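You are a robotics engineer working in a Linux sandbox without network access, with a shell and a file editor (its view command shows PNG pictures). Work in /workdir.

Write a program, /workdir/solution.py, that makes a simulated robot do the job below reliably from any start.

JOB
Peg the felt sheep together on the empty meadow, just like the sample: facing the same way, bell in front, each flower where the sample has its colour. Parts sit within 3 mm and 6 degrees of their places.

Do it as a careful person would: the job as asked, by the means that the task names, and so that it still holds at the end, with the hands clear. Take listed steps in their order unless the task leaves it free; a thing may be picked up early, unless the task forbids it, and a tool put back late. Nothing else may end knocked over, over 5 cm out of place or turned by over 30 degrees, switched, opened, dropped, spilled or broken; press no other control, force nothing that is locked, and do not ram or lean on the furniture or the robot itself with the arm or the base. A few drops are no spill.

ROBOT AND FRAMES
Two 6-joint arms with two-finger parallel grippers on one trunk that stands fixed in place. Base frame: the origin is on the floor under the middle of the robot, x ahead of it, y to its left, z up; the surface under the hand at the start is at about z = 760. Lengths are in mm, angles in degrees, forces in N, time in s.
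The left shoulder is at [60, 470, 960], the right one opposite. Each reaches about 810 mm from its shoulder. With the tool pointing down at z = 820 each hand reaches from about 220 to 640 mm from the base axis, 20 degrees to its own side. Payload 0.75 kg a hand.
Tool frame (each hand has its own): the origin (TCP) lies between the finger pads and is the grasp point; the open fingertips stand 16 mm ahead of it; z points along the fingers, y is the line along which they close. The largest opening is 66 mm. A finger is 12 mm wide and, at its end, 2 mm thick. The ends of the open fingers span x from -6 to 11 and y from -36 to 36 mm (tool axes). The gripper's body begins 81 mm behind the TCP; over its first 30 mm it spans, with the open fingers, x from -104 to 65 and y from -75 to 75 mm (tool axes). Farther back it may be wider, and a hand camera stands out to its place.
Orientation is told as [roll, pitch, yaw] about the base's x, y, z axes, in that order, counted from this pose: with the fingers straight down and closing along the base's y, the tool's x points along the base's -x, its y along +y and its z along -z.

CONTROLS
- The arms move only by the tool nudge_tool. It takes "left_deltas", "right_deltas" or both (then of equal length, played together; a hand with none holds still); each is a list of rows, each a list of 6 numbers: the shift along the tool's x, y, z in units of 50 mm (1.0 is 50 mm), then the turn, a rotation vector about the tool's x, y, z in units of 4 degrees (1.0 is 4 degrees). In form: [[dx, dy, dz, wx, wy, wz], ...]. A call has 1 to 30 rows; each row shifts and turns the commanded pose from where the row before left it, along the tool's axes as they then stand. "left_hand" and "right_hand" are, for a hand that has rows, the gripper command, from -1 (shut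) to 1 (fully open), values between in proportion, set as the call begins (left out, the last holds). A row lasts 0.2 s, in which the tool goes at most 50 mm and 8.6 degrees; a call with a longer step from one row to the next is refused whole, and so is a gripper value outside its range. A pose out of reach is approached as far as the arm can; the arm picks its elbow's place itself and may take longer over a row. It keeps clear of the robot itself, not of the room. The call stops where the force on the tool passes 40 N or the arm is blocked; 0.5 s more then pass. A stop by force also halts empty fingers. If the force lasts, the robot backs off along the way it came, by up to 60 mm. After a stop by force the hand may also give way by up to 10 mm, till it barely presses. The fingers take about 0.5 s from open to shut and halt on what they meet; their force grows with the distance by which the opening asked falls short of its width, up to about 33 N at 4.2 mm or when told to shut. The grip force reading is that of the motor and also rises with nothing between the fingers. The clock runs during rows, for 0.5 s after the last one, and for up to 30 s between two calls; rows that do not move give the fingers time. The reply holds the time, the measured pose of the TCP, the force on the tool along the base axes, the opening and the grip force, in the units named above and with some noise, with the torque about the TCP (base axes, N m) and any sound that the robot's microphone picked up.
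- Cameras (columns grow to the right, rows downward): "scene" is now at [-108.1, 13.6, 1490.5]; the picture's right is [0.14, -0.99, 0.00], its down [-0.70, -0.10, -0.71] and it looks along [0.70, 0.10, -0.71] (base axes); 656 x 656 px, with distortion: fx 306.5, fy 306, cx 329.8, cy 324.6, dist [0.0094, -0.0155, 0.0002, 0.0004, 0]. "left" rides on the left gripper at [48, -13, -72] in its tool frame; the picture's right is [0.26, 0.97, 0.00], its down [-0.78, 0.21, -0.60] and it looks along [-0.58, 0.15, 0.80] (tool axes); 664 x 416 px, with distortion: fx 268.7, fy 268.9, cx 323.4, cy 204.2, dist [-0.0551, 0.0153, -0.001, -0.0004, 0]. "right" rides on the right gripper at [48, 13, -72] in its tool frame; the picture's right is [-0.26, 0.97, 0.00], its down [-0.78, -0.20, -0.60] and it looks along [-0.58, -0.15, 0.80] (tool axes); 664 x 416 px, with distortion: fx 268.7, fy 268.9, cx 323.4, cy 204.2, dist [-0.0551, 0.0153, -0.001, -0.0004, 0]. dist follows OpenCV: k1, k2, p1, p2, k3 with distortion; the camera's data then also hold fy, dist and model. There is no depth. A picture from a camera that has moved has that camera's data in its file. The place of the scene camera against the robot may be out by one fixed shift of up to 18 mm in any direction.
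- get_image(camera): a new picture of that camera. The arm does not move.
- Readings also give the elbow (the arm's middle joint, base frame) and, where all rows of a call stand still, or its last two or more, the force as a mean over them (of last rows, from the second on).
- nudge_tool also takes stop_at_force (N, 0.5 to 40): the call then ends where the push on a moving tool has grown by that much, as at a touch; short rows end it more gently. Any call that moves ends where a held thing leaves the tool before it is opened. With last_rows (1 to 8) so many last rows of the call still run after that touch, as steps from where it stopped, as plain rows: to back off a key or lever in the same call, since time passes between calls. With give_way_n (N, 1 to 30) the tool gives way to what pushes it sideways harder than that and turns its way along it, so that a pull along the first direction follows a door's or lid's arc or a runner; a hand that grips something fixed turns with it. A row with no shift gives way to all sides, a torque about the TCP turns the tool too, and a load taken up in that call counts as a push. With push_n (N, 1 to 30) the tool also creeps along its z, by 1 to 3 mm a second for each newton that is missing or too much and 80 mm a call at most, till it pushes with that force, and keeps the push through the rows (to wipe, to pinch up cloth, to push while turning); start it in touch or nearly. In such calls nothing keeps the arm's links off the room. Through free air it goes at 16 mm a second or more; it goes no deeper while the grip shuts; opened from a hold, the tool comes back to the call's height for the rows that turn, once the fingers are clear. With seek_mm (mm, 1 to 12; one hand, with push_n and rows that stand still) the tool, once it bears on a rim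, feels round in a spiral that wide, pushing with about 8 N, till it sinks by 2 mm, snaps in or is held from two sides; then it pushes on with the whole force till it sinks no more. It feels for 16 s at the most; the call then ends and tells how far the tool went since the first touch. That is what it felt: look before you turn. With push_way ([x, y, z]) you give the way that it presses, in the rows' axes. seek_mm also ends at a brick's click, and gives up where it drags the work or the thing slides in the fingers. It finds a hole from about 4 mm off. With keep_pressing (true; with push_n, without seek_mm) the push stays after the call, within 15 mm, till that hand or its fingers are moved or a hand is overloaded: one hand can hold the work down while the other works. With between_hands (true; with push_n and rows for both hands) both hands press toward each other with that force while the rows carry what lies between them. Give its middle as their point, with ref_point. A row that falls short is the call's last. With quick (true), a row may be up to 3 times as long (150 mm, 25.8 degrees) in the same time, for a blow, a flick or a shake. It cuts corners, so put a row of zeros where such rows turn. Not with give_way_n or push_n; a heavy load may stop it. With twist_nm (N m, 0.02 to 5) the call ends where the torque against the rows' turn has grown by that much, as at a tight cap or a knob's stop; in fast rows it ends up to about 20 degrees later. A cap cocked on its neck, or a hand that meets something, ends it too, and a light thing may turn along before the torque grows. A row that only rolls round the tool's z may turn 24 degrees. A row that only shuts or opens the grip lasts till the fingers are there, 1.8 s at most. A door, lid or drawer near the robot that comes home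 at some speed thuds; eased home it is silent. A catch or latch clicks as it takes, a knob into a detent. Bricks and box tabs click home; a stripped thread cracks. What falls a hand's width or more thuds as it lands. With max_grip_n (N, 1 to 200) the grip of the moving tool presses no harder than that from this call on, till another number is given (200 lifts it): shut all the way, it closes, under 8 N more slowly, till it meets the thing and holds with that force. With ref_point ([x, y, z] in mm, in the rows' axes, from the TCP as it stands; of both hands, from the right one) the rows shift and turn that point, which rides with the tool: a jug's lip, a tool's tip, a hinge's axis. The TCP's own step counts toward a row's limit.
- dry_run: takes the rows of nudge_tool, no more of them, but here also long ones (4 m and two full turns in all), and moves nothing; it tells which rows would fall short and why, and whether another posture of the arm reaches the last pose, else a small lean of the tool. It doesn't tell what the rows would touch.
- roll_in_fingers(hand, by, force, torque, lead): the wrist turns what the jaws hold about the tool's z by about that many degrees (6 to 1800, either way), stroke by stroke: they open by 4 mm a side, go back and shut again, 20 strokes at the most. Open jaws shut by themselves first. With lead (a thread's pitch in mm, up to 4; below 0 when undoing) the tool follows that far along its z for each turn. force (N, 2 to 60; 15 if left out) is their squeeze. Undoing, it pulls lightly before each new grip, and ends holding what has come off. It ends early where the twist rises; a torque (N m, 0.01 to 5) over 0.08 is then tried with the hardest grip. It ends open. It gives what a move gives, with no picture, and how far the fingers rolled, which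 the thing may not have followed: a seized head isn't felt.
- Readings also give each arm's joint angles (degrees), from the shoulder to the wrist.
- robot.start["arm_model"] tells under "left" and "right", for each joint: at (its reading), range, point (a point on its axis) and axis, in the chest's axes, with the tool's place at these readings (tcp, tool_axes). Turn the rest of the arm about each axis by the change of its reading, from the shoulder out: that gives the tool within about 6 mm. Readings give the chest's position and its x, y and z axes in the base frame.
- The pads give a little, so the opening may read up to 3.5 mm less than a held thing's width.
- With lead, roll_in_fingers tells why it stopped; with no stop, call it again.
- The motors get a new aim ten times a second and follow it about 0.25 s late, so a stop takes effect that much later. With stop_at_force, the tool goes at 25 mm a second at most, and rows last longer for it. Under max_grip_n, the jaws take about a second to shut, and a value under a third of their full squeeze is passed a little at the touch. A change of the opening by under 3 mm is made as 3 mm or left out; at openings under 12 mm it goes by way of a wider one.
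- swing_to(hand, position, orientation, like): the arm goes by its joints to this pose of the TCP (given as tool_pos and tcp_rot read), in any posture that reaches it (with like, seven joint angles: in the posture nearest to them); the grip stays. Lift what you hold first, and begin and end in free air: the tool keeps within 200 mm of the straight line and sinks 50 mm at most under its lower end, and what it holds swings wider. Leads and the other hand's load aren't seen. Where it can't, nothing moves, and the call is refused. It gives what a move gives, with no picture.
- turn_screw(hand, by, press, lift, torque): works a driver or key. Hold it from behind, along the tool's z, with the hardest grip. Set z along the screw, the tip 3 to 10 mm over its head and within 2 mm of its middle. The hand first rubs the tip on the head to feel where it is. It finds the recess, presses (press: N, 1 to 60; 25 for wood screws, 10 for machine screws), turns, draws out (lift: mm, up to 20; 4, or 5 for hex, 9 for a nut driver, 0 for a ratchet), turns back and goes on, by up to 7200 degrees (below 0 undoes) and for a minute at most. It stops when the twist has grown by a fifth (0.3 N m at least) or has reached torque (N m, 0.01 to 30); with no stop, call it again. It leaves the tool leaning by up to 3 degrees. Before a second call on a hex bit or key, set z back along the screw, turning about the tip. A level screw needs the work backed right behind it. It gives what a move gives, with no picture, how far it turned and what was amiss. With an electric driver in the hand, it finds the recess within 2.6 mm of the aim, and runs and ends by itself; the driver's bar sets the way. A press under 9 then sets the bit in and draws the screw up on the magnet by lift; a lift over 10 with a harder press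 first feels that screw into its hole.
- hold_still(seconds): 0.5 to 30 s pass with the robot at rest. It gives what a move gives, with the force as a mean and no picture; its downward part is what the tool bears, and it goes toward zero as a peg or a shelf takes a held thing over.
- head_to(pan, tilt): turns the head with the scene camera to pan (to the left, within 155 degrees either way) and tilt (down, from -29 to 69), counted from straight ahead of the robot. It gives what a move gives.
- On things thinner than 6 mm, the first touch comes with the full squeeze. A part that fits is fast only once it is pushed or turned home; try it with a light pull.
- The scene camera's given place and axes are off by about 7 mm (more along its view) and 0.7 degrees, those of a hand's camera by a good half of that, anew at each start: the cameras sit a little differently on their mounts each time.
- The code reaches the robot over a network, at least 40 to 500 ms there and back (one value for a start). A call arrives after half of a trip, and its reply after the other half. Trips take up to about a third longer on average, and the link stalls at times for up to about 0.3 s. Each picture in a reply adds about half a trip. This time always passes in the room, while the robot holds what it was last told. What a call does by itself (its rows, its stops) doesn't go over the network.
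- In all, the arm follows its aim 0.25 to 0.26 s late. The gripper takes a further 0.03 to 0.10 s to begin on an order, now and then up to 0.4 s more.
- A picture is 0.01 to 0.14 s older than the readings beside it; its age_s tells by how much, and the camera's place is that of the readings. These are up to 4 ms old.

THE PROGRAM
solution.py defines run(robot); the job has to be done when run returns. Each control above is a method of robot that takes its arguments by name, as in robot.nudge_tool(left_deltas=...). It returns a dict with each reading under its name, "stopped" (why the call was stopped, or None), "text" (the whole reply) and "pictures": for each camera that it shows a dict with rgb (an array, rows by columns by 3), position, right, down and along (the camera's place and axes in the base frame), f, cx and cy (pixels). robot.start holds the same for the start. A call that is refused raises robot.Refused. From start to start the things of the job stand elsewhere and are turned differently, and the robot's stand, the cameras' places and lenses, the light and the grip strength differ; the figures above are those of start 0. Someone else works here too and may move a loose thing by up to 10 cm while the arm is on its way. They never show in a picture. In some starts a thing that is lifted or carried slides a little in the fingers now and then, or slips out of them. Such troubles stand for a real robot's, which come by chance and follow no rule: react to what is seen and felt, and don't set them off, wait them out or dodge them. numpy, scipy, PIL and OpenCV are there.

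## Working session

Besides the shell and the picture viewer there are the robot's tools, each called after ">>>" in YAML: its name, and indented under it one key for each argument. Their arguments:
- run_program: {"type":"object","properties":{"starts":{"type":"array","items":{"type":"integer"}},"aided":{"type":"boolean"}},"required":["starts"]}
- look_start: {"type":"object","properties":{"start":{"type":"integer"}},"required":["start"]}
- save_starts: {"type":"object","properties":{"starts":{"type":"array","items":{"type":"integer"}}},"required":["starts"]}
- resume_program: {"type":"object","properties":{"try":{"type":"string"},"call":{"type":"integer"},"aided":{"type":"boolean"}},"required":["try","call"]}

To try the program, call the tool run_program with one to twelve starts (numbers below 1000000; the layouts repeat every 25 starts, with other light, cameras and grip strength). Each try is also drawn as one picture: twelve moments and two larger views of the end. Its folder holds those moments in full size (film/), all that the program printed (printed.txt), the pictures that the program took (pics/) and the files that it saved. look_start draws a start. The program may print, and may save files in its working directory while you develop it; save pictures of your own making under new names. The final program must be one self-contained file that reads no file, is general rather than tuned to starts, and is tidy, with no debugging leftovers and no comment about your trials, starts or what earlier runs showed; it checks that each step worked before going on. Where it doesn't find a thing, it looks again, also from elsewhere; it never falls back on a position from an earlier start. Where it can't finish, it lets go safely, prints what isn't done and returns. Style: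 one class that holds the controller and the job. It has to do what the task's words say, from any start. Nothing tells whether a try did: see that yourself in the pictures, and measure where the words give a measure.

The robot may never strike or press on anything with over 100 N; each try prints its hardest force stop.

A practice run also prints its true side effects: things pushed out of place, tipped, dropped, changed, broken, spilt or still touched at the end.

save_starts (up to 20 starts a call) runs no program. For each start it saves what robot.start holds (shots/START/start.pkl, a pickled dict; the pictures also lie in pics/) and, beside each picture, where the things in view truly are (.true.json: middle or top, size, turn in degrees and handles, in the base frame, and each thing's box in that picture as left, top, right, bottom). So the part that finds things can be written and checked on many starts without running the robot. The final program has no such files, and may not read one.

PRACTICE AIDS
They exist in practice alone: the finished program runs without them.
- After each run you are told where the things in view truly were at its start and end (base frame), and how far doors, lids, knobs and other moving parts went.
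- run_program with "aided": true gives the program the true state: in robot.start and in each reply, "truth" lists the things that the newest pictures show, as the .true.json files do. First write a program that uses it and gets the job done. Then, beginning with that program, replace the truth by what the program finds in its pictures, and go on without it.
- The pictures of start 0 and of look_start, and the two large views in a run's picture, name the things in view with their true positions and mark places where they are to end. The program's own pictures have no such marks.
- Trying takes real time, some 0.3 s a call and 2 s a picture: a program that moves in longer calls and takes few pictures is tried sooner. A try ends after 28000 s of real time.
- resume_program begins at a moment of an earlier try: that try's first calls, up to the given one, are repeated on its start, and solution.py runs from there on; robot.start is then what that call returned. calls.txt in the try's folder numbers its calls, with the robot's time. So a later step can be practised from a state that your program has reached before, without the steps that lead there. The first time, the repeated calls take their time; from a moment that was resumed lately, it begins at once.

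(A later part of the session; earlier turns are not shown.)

```bash
cd /workdir && grep -n '\] \* ' src/*.py | cut -c1-200; cat dev/n1.py; for s in 2 5 6 9 11 12 15 18 19 20 21 23; do echo "== $s"; grep -n -B7 TROUBLE runs/026_start$s/notes.txt | cut -c1-260; done
```

```text
src/b_shapes.py:126:    return np.c_[points[:, :2], SKULL_CENTRE[2] + SKULL_RADII[2] * np.sqrt(inside)]
src/b_shapes.py:414:    up = np.array(UP) - poses[..., :3, 1] * poses[..., 2:3, 1]
src/c_vision.py:162:        normals = side[k, ::-1] * [1, -1] / norm(side)[k, None]
src/c_vision.py:164:        found.append(np.c_[points[ring[k]] * share + points[np.roll(ring, -1)[k]] * (1 - share),
src/c_vision.py:198:    spots = line.pixels[:, None] + steps[None, :, None] * line.normals[:, None]
src/c_vision.py:361:    return grid[peaks][np.argsort(-blobs[peaks] * credit(grid[peaks]) ** 4)]
src/e_motion.py:91:        return np.concatenate([cloud(limb) for limb in self.limbs(OTHER[hand]) + [held] * bool(held)])
src/e_motion.py:136:        self.drive(hand, aims + aims[-1:] * 3 + [path[-1] + arm.sag], pace)
src/e_motion.py:239:        self.note(self.robot.nudge_tool(**{hand + "_deltas": [[0.0] * 6] * 3}, **options))
src/e_motion.py:262:            back = CAMERA_TURNS[:, :3, :3] @ turn("y", -angle)[:3, 2] * -1
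src/f_survey.py:9:        pose[:3, 3] = target - [back, 0, 0] - pose[:3, :3] @ (turn("y", -22)[:3, 2] * distance + arm.mount[:3, 3])
src/f_survey.py:11:        poses = np.array([shift(*turn("z", outward)[:3, 0] * -step) @ pose for step in range(0, 400, 10)])
src/f_survey.py:40:        fit(views, [place(views[0].own, np.eye(4), [1e-3] * 6)], searches=(40, 25, 12, 6, 3, 2), rig=rig)
src/f_survey.py:109:        return self.built + self.loose + self.fixtures + [self.rack.part] * bool(self.rack.part)
src/f_survey.py:153:                    unseen += [seat] * (bool(old) and part.rating < LIKELY)
src/h_job.py:64:            self.misses += [carry(part.pose, KINDS[part.kind].middle)] * bool(arm.opening < 3)
src/h_job.py:158:            rest = [place(merged([thing for thing in group if thing is not base], whole.pose), whole.pose, [1e-3] * 6)]
src/h_job.py:182:        targets = mouth(seat) + np.r_[np.outer(heights, UP), ring(radius, z=-depth, count=5), [[0, 0, -depth]] * 2]
src/h_job.py:237:        move_with(group + [part] * (part not in group), level)
src/h_job.py:298:        for step in [functools.partial(step, *arguments)] + [self.review] * 3:
import sys,re,glob
for f in sorted(glob.glob(f'/workdir/runs/{sys.argv[1]}*/notes.txt')):
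    out=[];rub=0
    for l in open(f):
        if 'SEAT' in l: m=re.match(r'\[t(\d+) c(\d+)\] SEAT (\w+)',l);out.append(f'\n  c{m[2]} {m[3]}' if out and ('!' in out[-1] or 'STOCK' in out[-1]) else f'| c{m[2]} {m[3]}')
        elif ' pick ' in l: m=re.search(r'pick (\w+) (\w+) lean (\S+) w \S+ cost (\S+) (rest)?',l);out.append(f'{m[2][0].upper()}{m[3]}'+(f'~{m[1]}' if m[5] else ''))
        elif 'SINK' in l: out.append('r')
        elif 'INSPECT' in l: out.append('I:'+l.split('INSPECT')[1].split()[0])
        elif 'DONE' in l: out.append(re.sub(r'\s+',' ',l[l.index('['):l.index(']')+1]))
        elif 'TROUBLE' in l: out.append('!'+l[8:].strip()[:70])
        elif 'moved' in l: out.append('MOVED')
        elif 'STOCK' in l: out.append(l[l.index('STOCK'):].strip().replace("'",''))
        elif 'END' in l or 'QUIT' in l or 'Error' in l or 'finished' in l or 'not done' in l: out.append(l.strip()[:150])
    print(f.split('/')[-2],' '.join(out).replace('r r','rr').replace('r r','rr'))
== 2
188-[t930 c411]   meas w 0.75 m 0.78 n 132 seat [-0.8 -0.5  0.9 -0.4  1.7 -0.3] hand [-0.   0.1  0.1  0.5 -0.3 -0.1] rel [ -1.7  -0.8   6.2   2.6   0.1 105.2] apart 63
189-   edge [ 0.6 -0.5  0.2] dz 0.0 F [-2.6, -0.7, -0.1]
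190-   PRESS tuft [2.2 5. ] [-0.6 -0.2 -5.9] F [-1.2, 0.0, -1.3] sag [ 0.1 -1.6 -0.4 -0.3 -0.3  0.5]
191-[t937 c415]   meas w 0.78 m 0.72 n 61 seat [-1.5 -1.1 -0.1  0.3  1.  -0.1] hand [-0.  -0.1 -0.4  0.4  2.8 -0.3] rel [ -0.   -0.1  -5.4  -0.1  -3.1 105.3]
192-   PRESS tuft [ 1.2 11.5] [  0.9   0.  -10.4] F [-0.5, -1.1, 1.1] sag [ 0.1 -1.6 -0.4 -0.3 -0.3  0.5]
193-[t941 c418]   meas w 0.79 m 0.33 n 72 seat [1.6 0.3 0.2 0.2 0.7 0.1] hand [ 0.7 -1.  -0.9  4.8 27.7 -4.6] rel [ 11.    0.7  -7.6 -26.1 -22.9 103.2]
194-   SINK [ 2.2  5.  11.5] [-8.2 -7.6 -7.3] False
195:TROUBLE the right arm cannot reach @ <module> advance put_down insert straight
--
285-  spot r 0.59 m 0.83 n 83 [-0.3  0.3  2.1  0.6 -0.9  0. ]
286-  spot r 0.59 m 0.79 n 105 [ 0.2 -0.4  1.8 -0.1 -0.5  0.9]
287-   edge [-0.2  0.2 -1.5] dz -5.0 F [2.5, -3.1, -1.3]
288-[t1454 c620]   grip 15.2 7.7 F [-1.4, 1.8, 0.0] q [ 53.  59.  52.  33.  63. 110.]
289-  hold [-0.4 -0.3 -0.   5.3  0.7  2.1] 15.2
290-  onward 7.6 False
291-[t1491 c631]   meas w 0.86 m 0.80 n 123 seat [ 0.2  0.9  2.  -0.5 -0.1 -0.1] hand [-1.   0.3  1.3  4.5 -1.   3.4] rel [-0.1  0.1  3.8 -2.8  4.9  2.6]
292:TROUBLE the left arm cannot reach @ <module> advance put_down insert straight
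== 5
184-   PRESS body [1. 5.] [-1.  -0.8 -8.2] F [-0.1, 0.8, -1.7] sag [-0.  -1.4 -0.1 -0.  -0.3  0.2]
185-[t904 c408]   meas w 0.76 m 0.96 n 365 seat [-2.  -3.  -0.6  0.7  0.  -2.7] hand [ 0.3  0.3 -0.5 -0.1  0.2  0.3] rel [-2.8  1.2 -7.1 -0.6 -0.9  2.3]
186-   PRESS body [ 1.2 13. ] [  1.5   1.7 -10.3] F [0.7, -0.1, 0.4] sag [-0.  -1.4 -0.1 -0.  -0.3  0.2]
187-[t907 c411]   meas w 0.74 m 0.92 n 364 seat [-0.1 -0.4 -0.   0.6 -0.  -0.6] hand [-0.1 -0.   0.1 -0.  -0.  -0. ] rel [ -2.2   1.5 -10.3  -0.6  -2.    2.9]
188-   SINK [ 1.  5. 13.] [  1.6   2.1 -10.3] True
189-[t915 c417]   meas w 0.71 m 0.95 n 334 seat [-0.7  2.  -0.1 -0.  -1.5  1.4] rel [-2.9  2.3  0.8  0.4 -0.8  1.3]
190-  DONE body [4.  1.6] m 0.95
191:TROUBLE the body part does not sit well @ _run_module_as_main _run_code <module> advance
== 6
39-[t299 c111]   meas w 0.85 m 0.85 n 33 seat [ 0.7  1.9  0.1 -0.3  0.7  1.6] hand [ 0.  -0.   0.  -1.7  1.7 -1.2] rel [ -2.    2.1 -12.3   6.1  -5.2 164.9]
40-   SINK [ 1.  5. 15.] [  2.7  -0.6 -12.3] True
41-[t308 c117]   meas w 0.91 m 0.94 n 68 seat [-0.1  0.3 -0.6  0.3 -0.5 -0.1] rel [ -0.8   0.8  -1.3   2.1  -1.1 164.9]
42-  DONE leg [1.3 1.6] m 0.94
43-[t308 c117] SEAT leg 2 try 1
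44-[t308 c117]  pick leg left lean 10/9 w 11.0 cost 2.2  [461. 101. 765.]
45-  spot r 0.32 m 0.66 n 43 [-1.3 -1.3  0.2  0.3  1.4  0.1]
46:TROUBLE the leg part is not seen from near by @ _run_module_as_main _run_code <module> advance pick
--
351-  onward 1.3 False
352-[t1945 c812]   meas w 0.77 m 0.97 n 38 seat [-2.6 -5.2 -0.   1.2 -0.7  0.8] hand [-0.4 -0.   1.6  0.3 -2.6 -0.3] rel [6.1 4.8 4.4 2.8 1.4 0.3]
353-[t1960 c819]   meas w 0.75 m 0.73 n 71 seat [ 0.3 -0.9  0.7  0.6 -0.8  0.3] hand [-0.1 -0.1 -0.4  1.3  0.5  1.3] rel [ 0.4  1.   6.8 -0.8 -1.  -0.3] apart 66
354-   edge [-0.8  0.1 -0.5] dz 0.0 F [0.9, -0.8, -1.2]
355-   PRESS ear [1. 5.] [ 1.9  0.4 -1.5] F [-1.4, 0.6, 1.4] sag [-0.2 -1.8 -0.3  0.1  0.1 -1.2]
356-[t1966 c823]   meas w 0.74 m 0.75 n 30 seat [ 2.2  0.7 -0.   1.2  0.4 -1.8] hand [-0.2 -0.2  0.3  0.9 10.6 -0.3] rel [  0.2  -2.4   0.6 -12.7  -0.3   3. ]
357-   SINK [1. 5. 9.] [ 1.5 -1.9  0.6] False
358:TROUBLE the left arm cannot reach @ <module> advance put_down insert straight
== 9
247-   edge [0.8 3.  2.7] dz -5.0 F [0.5, 0.5, 0.7]
248-   edge [0.8 2.1 2.1] dz 0.0 F [0.2, -0.3, 2.4]
249-   edge [0.6 1.6 1.8] dz 0.0 F [-0.1, 0.4, 2.3]
250-[t1168 c545]   grip 29.1 8.1 F [1.0, 1.7, 0.2] q [  56.   36.  116. -107.   34.  141.]
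251-  hold [-0.4 -0.2 -0.1  0.1  1.2 -0.1] 29.1
252-  onward 3.7 False
253-[t1207 c557]   meas w 0.71 m 0.94 n 122 seat [ 1.5  2.5  2.  -0.5  1.2 -1.9] hand [ 0.1  0.2 -0.4 -3.3 -1.  -3.5] rel [ 3.  -2.6  5.3  0.9  1.4  6.7]
254:TROUBLE the right arm cannot reach @ <module> advance put_down insert straight
== 11
272-   PRESS head [1. 5.] [-0.8  0.5 -8.3] F [-2.9, 2.4, -1.3] sag [-0.3 -1.9  0.4  0.1 -0.6  0.3]
273-[t1405 c605]   meas w 0.83 m 0.76 n 327 seat [-2.7 -0.6 -2.2 -1.  -1.4  1.2] hand [-0.4  0.   0.5  0.5 -0.7  0. ] rel [ 1.7  1.7 -6.6  0.3  3.5 -0.9]
274-   PRESS head [ 1.2 17. ] [  1.5  -0.4 -14.6] F [2.8, -2.1, 0.0] sag [-0.3 -1.9  0.4  0.1 -0.6  0.3]
275-[t1409 c608]   meas w 0.84 m 0.73 n 321 seat [-1.4 -0.2 -0.9 -0.6 -1.3 -0.1] hand [ 0.1 -0.1 -0.1  0.3 -0.9  0.1] rel [  2.    1.5 -13.9  -0.9   4.7  -0.9]
276-   SINK [ 1.  5. 17.] [  3.2  -0.6 -13.8] True
277-[t1418 c614]   meas w 0.83 m 0.89 n 377 seat [ 1.4  1.6  0.6 -0.6 -0.3 -1. ] rel [ 3.1  1.2  1.3 -0.8  3.4  0.6]
278-  DONE head [4.6 3.5] m 0.89
279:TROUBLE the head part does not sit well @ _run_module_as_main _run_code <module> advance
== 12
245-   PRESS head [1. 5.] [-0.  -1.4 -9.4] F [0.9, 0.8, -0.5] sag [ 0.1 -1.5 -0.3 -0.2 -0.3  0.2]
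246-[t1124 c538]   meas w 0.83 m 0.72 n 334 seat [ 1.   0.7 -0.2 -1.   0.7 -0.1] hand [ 0.2  0.1 -0.3 -0.3 -0.7  0. ] rel [ 2.2  0.6 -9.3 -0.4  1.6  0.5]
247-   PRESS head [ 1.2 17. ] [  0.7  -0.4 -16.8] F [-2.7, -1.0, 1.8] sag [ 0.1 -1.5 -0.3 -0.2 -0.3  0.2]
248-[t1127 c541]   meas w 0.81 m 0.75 n 330 seat [ 1.7  1.8 -1.  -1.4  1.2  0.1] hand [ 0.1  0.  -0.1 -0.   0.  -0.3] rel [  1.6   0.8 -16.2  -0.4   3.5   0.7]
249-   SINK [ 1.  5. 17.] [ -1.5  -2.6 -16. ] True
250-[t1136 c547]   meas w 0.77 m 0.90 n 358 seat [-0.8 -0.5  1.  -0.1 -0.6 -0.8] rel [ 2.4  0.7 -0.4  0.3  5.   1.4]
251-  DONE head [3.8 5.2] m 0.90
252:TROUBLE the head part does not sit well @ _run_module_as_main _run_code <module> advance
== 15
216-   SINK [ 2.2  6.  15. ] [  3.1  -3.3 -12.4] False
217-  NOVIEW
218-[t1008 c455]   meas w 0.85 m 0.85 n 104 seat [-0.6 -0.3  0.2 -0.2  0.2 -0.1] hand [ 1.  -0.2 -0.  -1.4  4.5  0.1] rel [-0.9 -4.6  5.6 -3.8  3.1 45.6] apart 0
219-   edge [ 1.1  0.3 -0.7] dz 0.0 F [0.9, 1.4, -0.8]
220-   PRESS leg [3. 8.] [-0.5 -0.4 -9.6] F [-0.7, 0.6, -1.1] sag [ 0.  -2.1  0.9 -0.4 -0.2  0.8]
221-[t1018 c460]   meas w 0.83 m 0.74 n 62 seat [-0.8 -1.   0.  -0.  -0.2  0.2] hand [-0.7 -0.  -0.2  0.5 -4.8 -0.2] rel [-0.1  4.3 -8.8  3.9 -3.4 45.2]
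222-   SINK [ 3.  8. 15.] [ 3.3 -2.7 -8.8] False
223:TROUBLE the leg part does not go in @ _run_code <module> advance put_down insert
--
340-   PRESS head [1. 5.] [ 0.6  0.5 -6.1] F [-0.3, 0.1, -0.6] sag [-0.1 -2.4  1.  -0.  -0.8  0.2]
341-[t1648 c725]   meas w 0.81 m 0.81 n 265 seat [-0.7  0.8  0.8 -1.2 -1.5 -0.1] hand [ 0.1 -0.  -0.2  0.1 -0.1  0.1] rel [-0.6  1.5 -6.9 -2.5 -1.5  0.8]
342-   PRESS head [ 1.2 17. ] [  1.4   0.9 -15.7] F [2.0, 0.7, 0.6] sag [-0.1 -2.4  1.  -0.  -0.8  0.2]
343-[t1653 c728]   meas w 0.81 m 0.81 n 251 seat [-1.   1.5  0.6 -0.6 -1.   0.4] hand [-0.2  0.   0.3 -0.3  0.1 -0.1] rel [ -1.4   1.6 -16.6  -4.5  -2.2   0.4]
344-   SINK [ 1.  5. 17.] [  2.7  -0.5 -16.5] True
345-[t1662 c734]   meas w 0.83 m 0.96 n 272 seat [-0.4 -2.2  1.4  0.7 -0.7 -0.2] rel [-1.8  1.4 -2.  -1.7 -1.1  1. ]
346-  DONE head [3.5 2.2] m 0.96
347:TROUBLE the head part does not sit well @ _run_module_as_main _run_code <module> advance
== 18
239-  hold [ 0.1  0.1 -0.1 -1.1 -1.  -0.6] 28.5
240-  onward 1.9 False
241-[t1245 c544]   meas w 0.83 m 0.92 n 200 seat [2.2 2.1 3.7 2.4 0.7 0.7] hand [ 0.4 -0.1 -0.6  0.1  1.8 -0.7] rel [ 1.3 -3.2  7.5 -0.3 -1.1 -0.3]
242-[t1261 c550]   meas w 0.84 m 0.93 n 229 seat [-0.1 -0.1 -0.3 -0.3 -0.6 -0.5] hand [-0.   0.  -0.   0.5  0.2  0. ] rel [-0.7 -1.1  6.3 -1.2  0.2 -0.1] apart 72
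243-   edge [-0.3  0.  -2.1] dz 0.0 F [-0.1, -0.3, 0.3]
244-   PRESS collar [1. 5.] [-1.1  0.6 -6.7] F [-1.0, 0.6, -0.3] sag [-0.1 -1.  -1.   0.2  0.3  0.1]
245-[t1267 c554]   meas w 0.80 m 0.93 n 183 seat [-0.6  0.3  0.1  0.4 -0.3  0.1] hand [-0.1  0.   0.3 -0.5 -0.3  0.2] rel [-0.1 -0.1 -7.  -1.6  0.2 -0.1]
246:TROUBLE the left arm was stopped: out of reach @ advance put_down insert sink press drive
247-the left arm was stopped: out of reach; looking again
248-[t1269 c555] LETGO {'left': (28.5, True), 'right': (65.9, False)}
249-  hold [-0.1  0.1  0.3  0.4 -0.4  0.3] 28.5
250-  detours 254 best 4.8 in 14s
251:TROUBLE the right arm was stopped: out of reach @ review let_go put_away put_down lay travel park follow drive
252:TROUBLE the left arm cannot reach @ <module> review let_go put_away lay travel
== 19
323-[t1396 c659]   grip 15.0 7.3 F [0.4, 0.4, 0.4] q [  41.   50.   72.  -38.   49. -116.]
324-  hold [-0.6 -0.1  0.  -0.4  0.  -1. ] 15.0
325-  onward 8.3 (array([462.,  98., 765.,   0.,   0., -15.]), True)
326-[t1422 c669]   meas w 0.55 m 0.66 n 159 seat [-0.1  1.1  5.5 -0.4 -0.6  0.4] hand [-0.1  0.   0.3 -0.   0.1  0.2] rel [-0.2 -0.3  3.1  0.3  0.8 -0.7]
327-[t1438 c675]   meas w 0.48 m 0.59 n 191 seat [-0.3 -0.6  1.6  0.3  0.3  0.1] hand [ 0.2 -0.  -0.5  0.1 -0.2  0.1] rel [-0.2  0.1  3.6 -0.1 -0.4 -0.3] apart 94
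328-   edge [-0.3  0.3  1.2] dz 0.0 F [-1.2, 0.2, -0.6]
329-   PRESS ear [1. 5.] [ 1.6  0.3 -2.9] F [0.3, -0.2, 1.0] sag [ 0.1 -1.1 -0.6 -0.3  0.   0.5]
330:TROUBLE the place of the ear part is not where it should be @ advance put_down insert sink measure
331-the place of the ear part is not where it should be; looking again
332-[t1444 c679] LETGO {'left': (15.0, True), 'right': (65.6, False)}
333-  hold [ 0.1 -0.  -0.2  0.1  8.2 -0.4] 15.0
334-  detours 480 best 6.5 in 21s
335:TROUBLE the place of the ear part is not where it should be @ review let_go put_away put_down insert measure
336:TROUBLE the left arm cannot reach @ <module> review let_go put_away lay travel
== 20
295-[t1296 c650]   meas w 0.82 m 0.88 n 153 seat [ 2.4  2.4  2.5 -0.7  0.7 -1.6] hand [ 0.1  0.1 -0.4  0.2  2.5  0.4] rel [-0.8 -1.  -0.6 -1.1 -3.4  0.8]
296-   SINK [ 2.2  6.  24.8] [ 0.2 -1.3 -0.5] False
297-[t1312 c658]   meas w 0.80 m 0.80 n 194 seat [-1.6 -2.3 -1.5 -0.5 -0.1  1.5] hand [-1.2 -0.   3.1 -1.7 -1.6 -1.4] rel [ 2.4 -2.7  6.9  0.2  2.3 -0.5] apart 54
298-   edge [-0.8 -0.4 -1.1] dz 0.0 F [-4.1, -2.8, -0.6]
299-   PRESS collar [3. 8.] [ 2.7  2.  -0.3] F [-0.8, -1.2, 4.2] sag [-0.  -0.7 -1.6 -0.   0.4 -0.2]
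300-[t1319 c662]   meas w 0.77 m 0.81 n 164 seat [-0.3  0.9  1.8  1.7 -1.5 -2.1] hand [ 0.5  0.1 -1.2  0.5 -1.5  0.3] rel [ 3.7 -1.2 -1.   1.6  5.5  1.6]
301-   SINK [ 3.  8. 26.] [ 3.6  1.8 -0.8] False
302:TROUBLE the collar part does not go in @ _run_code <module> advance put_down insert
== 21
187-[t863 c416]   meas w 0.81 m 0.60 n 23 seat [-0.9 -0.4  0.  -0.2 -0.6 -0.8] hand [-0.  -0.1  0.2  0.1 -0.4 -0. ] rel [  -0.7    0.6  -11.6   -1.7   -1.7 -149.6]
188-   SINK [ 2.2  5.  11.5] [  0.9  -0.2 -11.6] True
189-[t871 c422]   meas w 0.81 m 0.95 n 21 seat [ 0.4  0.3  0.2 -0.5  0.6  0. ] rel [  -0.2    0.1   -0.9   -0.3    0.3 -149.9]
190-  DONE tuft [0.9 0.3] m 0.95
191-[t871 c422] SEAT collar 10 try 1
192-[t871 c422]  pick collar right lean 35/35 w 30.0 cost 3.0  [ 461. -158.  760.]
193-  spot r 0.93 m 0.98 n 122 [ 0.9  1.   2.7  0.6 -0.3 -0.3]
194:TROUBLE the collar part is not seen from near by @ _run_module_as_main _run_code <module> advance pick
== 23
123-   SINK [ 1.  5. 15.] [  0.6  -1.2 -14.2] True
124-[t591 c283]   meas w 0.92 m 0.94 n 104 seat [-0.5 -0.2  1.  -0.4  0.6  0.1] rel [ -1.7   0.7   0.6   3.9   0.5 117.9]
125-  DONE orange [1.  3.3] m 0.94
126-[t591 c283] SEAT leg 6 try 1
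127-[t591 c283]  pick leg right lean 30/30 w 11.0 cost 0.9  [433.  79. 764.]
128-  spot r 0.72 m 0.98 n 62 [-2.7 -0.9  1.3 -1.  -0.2 -1.1]
129-  spot r 0.81 m 1.00 n 78 [-0.3 -0.6  0.1 -0.1  0.1 -0.2]
130:TROUBLE the right arm was stopped: out of reach @ advance pick close_in edge follow drive
--
207-   PRESS tuft [ 1.2 11.5] [  1.    0.4 -10.2] F [1.3, 0.8, 2.0] sag [ 0.1 -1.2 -0.2  0.  -0.1 -0.1]
208-[t1003 c472]   meas w 0.84 m 0.88 n 24 seat [ 0.7  0.8 -0.5  0.4 -0.4  0.3] hand [ 0.  -0.   0.9  0.1 -0.2 -0. ] rel [ -0.1   0.6 -10.6  -2.4  -1.8  90.1]
209-   SINK [ 1.   5.  11.5] [  0.6  -0.2 -10.6] True
210-[t1012 c478]   meas w 0.84 m 0.92 n 22 seat [-0.7 -0.1  0.2 -0.5 -0.1 -0.4] rel [-0.4  0.6 -0.4 -0.2  0.3 90.2]
211-  DONE tuft [0.9 0.3] m 0.92
212-[t1012 c478] SEAT collar 10 try 1
213-[t1012 c478]  pick collar right lean 25/24 w 30.0 cost 2.6  [ 442. -188.  760.]
214:TROUBLE the collar part is not where it should be @ <module> advance pick find_again
```

```bash
cd /workdir && cat src/e_motion.py dev/trace.py
```

```text
# ---------------------------------------------------------------- the robot and its job

GRIP_FRAME = shift(3.1, 0.0, -0.7)
CAMERA_MOUNT = {"left": twist([45.4, -13, -71.5, -31.15, -23.97, 72.42]),
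                "right": twist([45.4, 13, -71.5, -25.68, -33.37, 100.78])}
JOINT_SAG = np.array([0.0, -0.8, -0.45, 0.0, 0.0, 0.0])
JOINT_FRICTION = np.array([0.27, 0.8, 0.4, 0.12, 0.12, 0.15])
OFFSET_DOUBT = np.array([2.0, 0.7, 0.7, 2.5, 2.5, 2.5])
SURVEY_HEIGHT = 940.0
STANCES = [(0, 5, 0, 330, 140), (0, 35, 0, 260, 0), (40, 22, 30, 280, 0), (-40, 22, -30, 280, 0),
           (0, 15, 70, 310, 60), (0, 15, -70, 310, 60)]
CERTAIN, SURE, LIKELY, FAINT = 0.52, 0.43, 0.31, 0.2
CLEAR_MATCH = 0.68
RESTS_ON = {"body": ("leg",), "collar": ("body",), "head": ("collar", "body"), "ear": ("head",)}
MOST_LEAN, HOVER = 66.0, 35.0
OPEN_PLAY, RELEASE_PLAY = 11.0, 6.0
PICK_SPARE, REST_SPARE = 1.5, 5.0
PECKS = [(1.0, 5.0), (2.2, 5.0), (2.2, 7.0), (1.0, 6.0), (3.0, 6.0), (1.5, 8.0), (2.2, 6.0), (3.0, 8.0)]
SUNK = 2.2
MOST_TRIES = 10
FINE_JOINTS = [1, 3, 4]
TRAVEL_HEIGHTS = (860.0, 900.0, 945.0, 990.0, 1040.0)
DODGES = np.array([[0, 0, 0, 0, 0, 0], [-8, -1, 0, 0, 0, 0], [0, -9, 16, 0, -7, 0], [-16, -7, 10, 0, -3, 0]], float)
CAMERA_TURNS = np.array([pointing(azimuth, lean, spin) for azimuth in range(0, 360, 15)
                         for lean in (2, 15, 28, 40, 52) for spin in (-80, -40, 0, 40, 80, 180)])


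class Trouble(Exception):
    """A step did not work."""


class SheepBuilder:
    """The controller of the two arms and the job that they do."""

    def __init__(self, robot):
        self.robot = robot
        self.arms = {hand: arm_geometry(robot.start, hand) for hand in HANDS}
        self.ground, self.rack = Thing(part=None), Thing(part=None)
        self.stages, self.seats, self.loose, self.fixtures = [], [], [], []
        self.table, self.failures, self.misses = [], [], []
        self.last_spot = np.array([450.0, 0.0, TABLE])
        self.note(robot.start)
        for hand, arm in self.arms.items():
            arm.offsets, arm.mount, arm.holds = np.zeros(6), CAMERA_MOUNT[hand], None
            arm.sag = JOINT_SAG.copy()
            arm.aim = shift(*forward(arm, arm.joints + arm.sag)[2][:3, 3]) @ pointing(0, 0)

    # ------------------------------------------------------------ the arms

    def note(self, reply):
        for hand, arm in self.arms.items():
            arm.joints = read_joints(arm, reply, hand)
            arm.opening = reply[hand + "_gripper_width"]
            if getattr(arm, "holds", None):
                arm.holds.pose = self.tool_at(hand) @ arm.holds.in_hand

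    def tool_at(self, hand, joints=None):
        """Where the point between the fingers truly is at these readings."""
        arm = self.arms[hand]
        return forward(arm, (arm.joints if joints is None else joints) + arm.offsets)[2] @ GRIP_FRAME

    def joints_for(self, hand, poses):
        arm = self.arms[hand]
        return inverse(arm, poses @ inv(GRIP_FRAME)) - arm.offsets

    def strain(self, hand, poses, slack=0.0):
        """Grows as the arm nears a limit, a singular posture or the robot's base; infinite where it cannot go."""
        joints = self.joints_for(hand, poses)
        low, high = self.arms[hand].range.T
        room = np.minimum(joints - np.maximum(low + 6, [-99, -99, 24, -125, 10, -999]),
                          np.minimum(high - [6, 1.5, 6, 6, 6, 6], [99, 99, 150, 125, 999, 999]) - joints)
        room = np.concatenate([room, base_gap(poses)[..., None]], -1)
        with np.errstate(invalid="ignore"):
            return np.where(np.all(room > -slack * np.array([1, 0.2, 3, 1, 1, 1, 1]), -1),
                            np.sum(ramp(room, np.array([20, 6, 20, 20, 20, 20, 15]), 0) ** 2, -1), np.inf)

    def limbs(self, hand, joints=None):
        """The gripper and the forearm as things."""
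        arm = self.arms[hand]
        joints = arm.joints if joints is None else joints
        return [place(gripper(round(arm.opening * 2) / 2), self.tool_at(hand, joints)),
                place(FOREARM, forward(arm, joints + arm.offsets)[1])]

    def obstacles(self):
        """Points on everything that stands on the table."""
        return np.concatenate([np.zeros((0, 3))] + [cloud(thing) for thing in self.things])

    def other_arm(self, hand):
        held = self.arms[OTHER[hand]].holds
        return np.concatenate([cloud(limb) for limb in self.limbs(OTHER[hand]) + [held] * bool(held)])

    def room(self, hand, joints, points, enough=40.0):
        """How far the arm and what it holds stay from these points, the table and the robot's base."""
        limbs, held = self.limbs(hand, joints), self.arms[hand].holds
        if held:
            limbs.append(place(held.shape, limbs[0].pose @ held.in_hand))
        return min(base_gap(limbs[0].pose) + 20, *(
            min(clearance(limb.shape, limb.pose, points, enough), lowest(limb.shape, limb.pose) - TABLE) for limb in limbs))

    # ------------------------------------------------------------ moving

    def drive(self, hand, aims, pace=30.0):
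        """Aim the joints at one set of angles after another."""
        if not np.isfinite(aims).all():
            raise Trouble(f"the {hand} arm cannot reach")
        arm = self.arms[hand]
        poses = [arm.aim]
        for goal in forward(arm, aims)[2]:
            step = difference(goal, poses[-1])
            count = int(max(norm(step[:3]) / pace, norm(step[3:]) / 7.5)) + 1
            poses += [blend(poses[-1], goal, (k + 1) / count) for k in range(count)]
        for first in range(0, len(poses) - 1, 30):
            stretch = poses[first:first + 31]
            rows = [(untwist(inv(a) @ b) / [50, 50, 50, 4, 4, 4]).tolist() for a, b in zip(stretch, stretch[1:])]
            reply = self.robot.nudge_tool(**{hand + "_deltas": rows})
            self.note(reply)
            arm.aim, stop = stretch[-1], reply["stopped"] or "out of reach" * ("out of reach" in reply["text"])
            if stop:
                arm.sag = JOINT_SAG.copy()
                arm.aim = forward(arm, arm.joints + arm.sag)[2]
            if arm.holds and ("left the tool" in stop or arm.opening < 0.15 * arm.holds.width):
                self.last_spot, part, arm.holds = np.r_[arm.holds.pose[:2, 3], TABLE], arm.holds, None
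                raise Trouble(f"the {part.kind} part slipped out of the fingers")
            if stop:
                raise Trouble(f"the {hand} arm was stopped: {stop}")

    def follow(self, hand, path, pace=30.0, free=True):
        """Lead the joints along a path.

        Each joint is aimed beyond its goal by what its sag and friction hold back, and is then left in the middle
        of its friction. In free air, what a joint falls short by corrects its sag."""
        arm = self.arms[hand]
        path = np.vstack([arm.joints, path])
        aims = list(path[1:] + arm.sag + senses(path) * JOINT_FRICTION)
        self.drive(hand, aims + aims[-1:] * 3 + [path[-1] + arm.sag], pace)
        if free:
            gain = 0.6 if np.ptp(path, axis=0).max() > 3 else np.array([0.5, 0.5, 0.6, 0.3, 0.3, 0.3])
            arm.sag = np.clip(arm.sag + gain * np.clip(path[-1] - arm.joints, -0.8, 0.8), JOINT_SAG - 2, JOINT_SAG + 2)

    def straight(self, hand, goal, pace=6.0, free=True, within=np.inf):
        """Move the tool along a straight line at so many mm a row, again if it does not end within so many mm."""
        if not np.isfinite(self.strain(hand, goal, 4)):
            raise Trouble(f"the {hand} arm cannot reach")
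        for _ in range(3):
            start = self.tool_at(hand)
            step = difference(goal, start)
            count = int(max(norm(step[:3]), 3 * norm(step[3:])) / pace) + 1
            poses = np.array([blend(start, goal, (k + 1) / count) for k in range(count)])
            self.follow(hand, self.joints_for(hand, poses), free=free)
            if norm((self.tool_at(hand) - goal)[:3, 3]) < within:
                break

    def lift(self, hand, goal, pace=6.0, free=True):
        """Go up to a pose or, where the arm cannot reach it, as high by the shoulder alone."""
        if np.isfinite(self.strain(hand, goal, 2)):
            return self.straight(hand, goal, pace, free)
        arm, here = self.arms[hand], self.tool_at(hand)[:3, 3]
        angle = np.degrees((goal[2, 3] - here[2]) / norm((here - arm.shoulder)[:2]))
        self.follow(hand, np.linspace(arm.joints, arm.joints - [0, angle, 0, 0, 0, 0], 7)[1:], free=free)

    def fine_path(self, hand, point, targets):
        """Lead a point of the tool through nearby targets by the shoulder and the wrist alone.

        The other joints stay stuck in their friction, so they add no error."""
        path, joints, steps = [], self.arms[hand].joints, np.eye(6)[FINE_JOINTS]
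        for target in targets:
            for _ in range(2):
                here, *moved = carry(self.tool_at(hand, joints + np.r_[np.zeros((1, 6)), 0.01 * steps]), [point])[:, 0]
                joints = joints + np.linalg.solve((moved - here).T / 0.01, target - here) @ steps
            path.append(joints)
        if np.abs(path - self.arms[hand].joints).max() > 12:
            raise Trouble(f"the {hand} arm cannot make a fine move here")

    def edge(self, hand, point, targets, free=True):
        self.follow(hand, self.fine_path(hand, point, targets), free=free)

    def routes(self, hand, goal):
        """Joint paths to a goal: straight if it is near, else over the work, ever higher and wider."""
        arm = self.arms[hand]

        def chain(*stops):
            return np.vstack([np.linspace(a, b, int(np.max(np.abs(b - a) / [2.2, 2, 3, 5, 5, 7])) + 2)[1:]
                              for a, b in zip(stops, stops[1:]) if np.any(a != b)] or [stops[0]])

        if norm((self.tool_at(hand, goal) - self.tool_at(hand))[:3, 3]) < 90:
            yield chain(arm.joints, goal)
        for dodge, height in itertools.product(DODGES, TRAVEL_HEIGHTS):
            level = np.vstack([arm.joints + dodge, chain(arm.joints + dodge, goal + dodge)])
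            reach = self.tool_at(hand, level)[:, :3, 3] - arm.shoulder
            rise = np.arcsin((height - arm.shoulder[2]) / norm(reach)) - np.arcsin(reach[:, 2] / norm(reach))
            high = level - np.outer(np.degrees(np.maximum(rise, 0)), [0, 1, 0, 0, 0, 0])
            yield np.vstack([chain(arm.joints, level[0], high[0])[:-1], high, chain(high[-1], level[-1], goal)])

    def free_route(self, hand, goal, points, give=0.0, margin=22.0):
        """The first route that keeps the margin, or less near its ends where those have less.

        If none does, the one that falls least short of it, by no more than the give."""
        ends, best = [self.arms[hand].joints, goal], None
        rooms = [self.room(hand, end, points, margin) - 3 for end in ends]
        for path in self.routes(hand, goal):
            spots, short = self.tool_at(hand, path)[:, :3, 3], 0.0
            needed = np.min([room + 0.1 * norm(spots - self.tool_at(hand, end)[:3, 3])
                             for room, end in zip(rooms, ends)] + [np.full(len(path), margin)], 0)
            for joints, need in zip(path, needed):
                short = max(short, need - self.room(hand, joints, points, margin))
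                if short > give:
                    break
            else:
                best, give = path, short
                if not short:
                    break
        return best

    def travel(self, hand, pose):
        """Go to a pose through free air; the other arm makes way if it must and its hand is empty."""
        if not np.isfinite(self.strain(hand, pose, 4)):
            raise Trouble(f"the {hand} arm cannot reach")
        goal, other, path = self.joints_for(hand, pose), self.other_arm(hand), None
        if self.room(hand, goal, other) > 20:
            path = self.free_route(hand, goal, np.r_[self.obstacles(), other], 2.0)
        if path is None and not self.arms[OTHER[hand]].holds:
            self.park(OTHER[hand])
            path = self.free_route(hand, goal, self.obstacles(), 10.0)
        if path is None:
            raise Trouble(f"the {hand} arm has no free way")
        self.follow(hand, path, 45.0)

    def park(self, hand):
        side = 1 if hand == "left" else -1
        goal = self.joints_for(hand, shift(330, 350 * side, 1030) @ pointing(-25 * side, 10))
        if np.abs(goal - self.arms[hand].joints).max() > 4:
            self.follow(hand, self.free_route(hand, goal, np.r_[self.obstacles(), self.other_arm(hand)], np.inf), 45.0)

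    def grip(self, hand, opening, **options):
        """Open or shut the fingers with the arm at rest."""
        options[hand + "_hand"] = float(np.clip(2 * opening / FULL_OPEN - 1, -1, 1))
        self.note(self.robot.nudge_tool(**{hand + "_deltas": [[0.0] * 6] * 3}, **options))

    # ------------------------------------------------------------ looking

    def look(self, hand):
        view = make_view(self.robot.get_image(camera=hand)["pictures"][hand], np.eye(4))
        view.hand, view.joints, view.others = hand, self.arms[hand].joints, self.limbs(OTHER[hand])
        view.own = self.limbs(hand)[0].shape[:4]
        return self.aimed(view)

    def aimed(self, view):
        """Give a view its camera's pose and the fingers that block it, as the arm is now known."""
        tool = self.tool_at(view.hand, view.joints)
        view.pose, view.fingers = tool @ self.arms[view.hand].mount, [place(view.own, tool)] + view.others
        return view

    def viewpoint(self, hand, sights, distance, penalty, seen=()):
        """A pose from which the hand's camera has a clear view of these points, if there is one.

        The penalty rates the direction from the points to the camera; the seen things do not count as in the way."""
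        arm, target = self.arms[hand], np.mean(sights, 0)
        poses, costs = [], []
        for angle, farther in itertools.product((14, 32, 48), (1.0, 1.25, 1.55)):
            back = CAMERA_TURNS[:, :3, :3] @ turn("y", -angle)[:3, 2] * -1
            pose = CAMERA_TURNS.copy()
            pose[:, :3, 3] = target + back * distance * farther - pose[:, :3, :3] @ arm.mount[:3, 3]
            effort = np.abs(np.nan_to_num(self.joints_for(hand, pose)) - arm.joints)[:, 3:].sum(1) / 500
            poses.append(pose)
            costs.append(self.strain(hand, pose) + penalty(back) + 1.5 * (farther - 1) + effort)
        poses, costs = np.concatenate(poses), np.concatenate(costs)
        costs[lowest(gripper(FULL_OPEN), poses) < TABLE + 40] = np.inf
        points, other = self.obstacles(), self.other_arm(hand)
        screens = [thing for thing in self.things if thing not in seen] + self.limbs(OTHER[hand])
        best = (None, np.inf)
        for k in np.argsort(costs)[:400]:
            if costs[k] >= best[1]:
                break
            joints, eye = self.joints_for(hand, poses[k]), carry(poses[k], arm.mount[:3, 3])
            if self.room(hand, joints, other, 30) >= 30 and self.room(hand, joints, points, 20) >= 20:
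                cost = costs[k] + 4 * hidden(eye, sights, screens + [place(gripper(FULL_OPEN)[:4], poses[k])]).mean()
                if cost < best[1] and self.free_route(hand, joints, np.r_[points, other]) is not None:
                    best = (poses[k], cost)
        return best[0]
import time,traceback
NOTES=open('notes.txt','w')
def say(*a): print(*a,file=NOTES,flush=True)
def lean(P): return angle_between(P[:3,2],np.array(DOWN))
def hook(name,after=None,before=None):
    old=getattr(SheepBuilder,name)
    def new(b,*a,**k):
        if before: before(b,*a)
        r=old(b,*a,**k)
        if after: after(b,r,*a)
        return r
    setattr(SheepBuilder,name,new)
def _look(b,v,hand): v.index=sum(t.startswith('pic') for t,_ in b.robot.log)-1;b.lastview=v
hook('look',_look)
def T_(b): return f"[t{b.robot.last['t']:.0f} c{len(b.robot.log)}]"
def keep(b):
    r=b.robot;b.robot=None;lv=b.__dict__.pop('lastview',None);s=dumps(b);b.robot=r;b.lastview=lv
    r.states.append((len(r.log),s))
def _adv(b,seat): keep(b);b.robot.save();say(T_(b),'SEAT',seat.kind,b.seats.index(seat),'try',seat.tries)
hook('advance',before=_adv)
hook('pick',before=lambda b,w:say(T_(b),' pick',w.part.kind,w.hand,f'lean {lean(w.pose):.0f}/{lean(w.part.pose@w.pose):.0f} w {w.width:.1f} cost {w.cost:.1f}','rest' if w.detours else '',w.part.pose[:3,3].round()),after=lambda b,r,w:r or say('  moved'))
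_rec=recognise
def recognise(views,shape,poses,scene,*a,**k):
    r=_rec(views,shape,poses,scene,*a,**k);recognise.last=r;return r
_spot=SheepBuilder.spot
def spot(b,view,part,*a):
    p=part.pose
    r=_spot(b,view,part,*a)
    f=recognise.last
    if f.rating: say(f'  spot r {f.rating:.2f} m {f.match:.2f} n {f.count}',difference(f.pose,p).round(1));snap(b.robot,'spot '+part.kind,[view],[f],b.scene_round(p[:3,3],part),(p@part.pivot)[:3,3])
    return r
SheepBuilder.spot=spot
def _fa0(b,view,part): b.fa=part.pose
def _fa(b,r,view,part): say(f'  again {part.kind} r {part.rating:.2f} upset {part.upset} tilt {angle_between(part.pose[:3,2],np.array(UP)):.0f}',difference(part.pose,b.fa).round(1),'true',truth_of(b,part.kind));snap(b.robot,'again '+part.kind,[view],[part],b.scene_round(part.pose[:3,3],part),(part.pose@part.pivot)[:3,3])
hook('find_again',_fa,_fa0)
hook('inspect',before=lambda b,p:say(T_(b),' INSPECT',p.kind,round(p.rating,2),p.upset,p.pose[:3,3].round()))
def _grip(b,r,hand,opening):
    if opening==0: say(T_(b),'  grip',b.arms[hand].opening,b.robot.last[hand+'_grip_force'],'F',b.robot.last[hand+'_force'],'q',b.arms[hand].joints.round())
    elif abs(b.arms[hand].opening-min(opening,66))>2: say('  open',opening,b.arms[hand].opening)
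hook('grip',_grip)
def _hold0(b,hand,views): b.h0=b.arms[hand].holds.in_hand
def _hold(b,r,hand,views):
    if len(views)>1: return
    p=b.arms[hand].holds;say('  hold',untwist(inv(p.pivot)@inv(b.h0)@p.in_hand@p.pivot).round(1),b.arms[hand].opening);snap(b.robot,'hold '+p.kind,[b.lastview],[p],[],(p.pose@p.pivot)[:3,3])
hook('check_hold',_hold,_hold0)
hook('held_way',lambda b,w,*a:say(f'  onward {w.cost:.1f}',hasattr(w,'land') and (untwist(w.rest.pose).round(),bool(w.rest.seat))))
def _meas0(b,hand,seat,part,*a): b.m0=(seat_pose(seat),getattr(part,'in_hand',None));b.cur=(seat,part)
def truth_of(b,kind): return [(t['centre'],t['yaw'],t['tilt']) for t in (b.robot.truth or []) if kind in t['name']]
def _meas(b,r,hand,seat,part,*a):
    views=fit0.views
    held=b.arms[hand].holds;rel=untwist(inv(seat_pose(seat)@shift(*seat.tip)@shift(z=seat.depth*bool(held)))@part.pose@shift(*seat.tip))
    say(T_(b),f'  meas w {fit0.whole:.2f} m {part.match:.2f} n {part.count} seat',difference(seat_pose(seat),b.m0[0]).round(1),*(['hand',untwist(inv(part.pivot)@inv(b.m0[1])@part.in_hand@part.pivot).round(1)] if held else []),'rel',rel.round(1),*([f'apart {angle_between(*[v.pose[:3,3]-mouth(seat) for v in views[1:]]):.0f}'] if len(views)>2 else []))
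    snap(b.robot,('meas ' if held else 'left ')+part.kind,views,[seat.base.part,part]+[t for t in b.group_of(seat) if t is not seat.base.part and t is not part],[],mouth(seat,8))
hook('measure',_meas,_meas0)
def _edge(b,r,hand,point,targets,*a):
    say('   edge',(carry(b.tool_at(hand),point)-targets[-1]).round(1),'dz',round(targets[-1][2]-targets[0][2],1),'F',b.robot.last[hand+'_force'])
hook('edge',_edge)
hook('press',lambda b,r,hand,seat,*a:say('   PRESS',seat.kind,np.round(a,1),b.tip_offset(hand,seat).round(1),'F',b.robot.last[hand+'_force'],'sag',b.arms[hand].sag.round(1)))
hook('insert',lambda b,r,hand,seat,sym:say('  DONE',seat.kind,np.round(seat_error(seat,b.cur[1].pose),1),f'm {b.cur[1].match:.2f}'))
hook('viewpoint',lambda b,r,*a:r is None and say('  NOVIEW'))
hook('sink',lambda b,r,h,s,*a:say('   SINK',np.round(a,1),b.tip_offset(h,s).round(1),r))
def _d0(b,*a): b.t0=time.time()
hook('detours',lambda b,r,*a:say(f'  detours {len(r.rests)} best {r.values.min(initial=99):.1f} in {time.time()-b.t0:.0f}s'),_d0)
_fit0=fit
def fit(views,things,others=(),searches=(8,4,2.5,2),rig=None):
    _fit0(views,things,others,searches,rig)
    if searches==(14,8,4): fit0.whole=things[0].match;fit0.views=views
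fit0=Record(whole=0,views=[])
hook('let_go',before=lambda b:say(T_(b),'LETGO',{h:(a.opening,bool(a.holds)) for h,a in b.arms.items()}))
def _stock(b,views,*a):
    say(T_(b),'STOCK',''.join('#' if s.part else '.' for s in b.seats),[(p.kind,round(getattr(p,'rating',0),2)) for p in b.loose if getattr(p,'rating',0)<.5],'missing',[k for k in KINDS if b.wanted(k)>0]);b.robot.save()
hook('take_stock',_stock)
_ti=Trouble.__init__
def _tinit(s,*a): _ti(s,*a);say('TROUBLE',*a,'@',' '.join(f.name for f in traceback.extract_stack()[-14:-1] if f.name not in ('new','run','work','build','attempt')))
Trouble.__init__=_tinit
class Quit(BaseException): pass
LIMIT=3
def _att(b,*a):
    if sum(s.tries for s in b.seats)-sum(bool(s.part) for s in b.seats)>LIMIT+4: raise Quit
hook('attempt',before=_att)
_run=run;_print=print
def run(robot):
    global print
    R=Logged(robot);t0=time.time()
    print=lambda *a,**k:_print(*a,**k) if k else _print(*a,file=NOTES,flush=True)
    try: _run(R)
    except Quit: say('QUIT')
    except Exception: say(traceback.format_exc())
    finally: say('END',R.last['t'],time.time()-t0);R.save()
```

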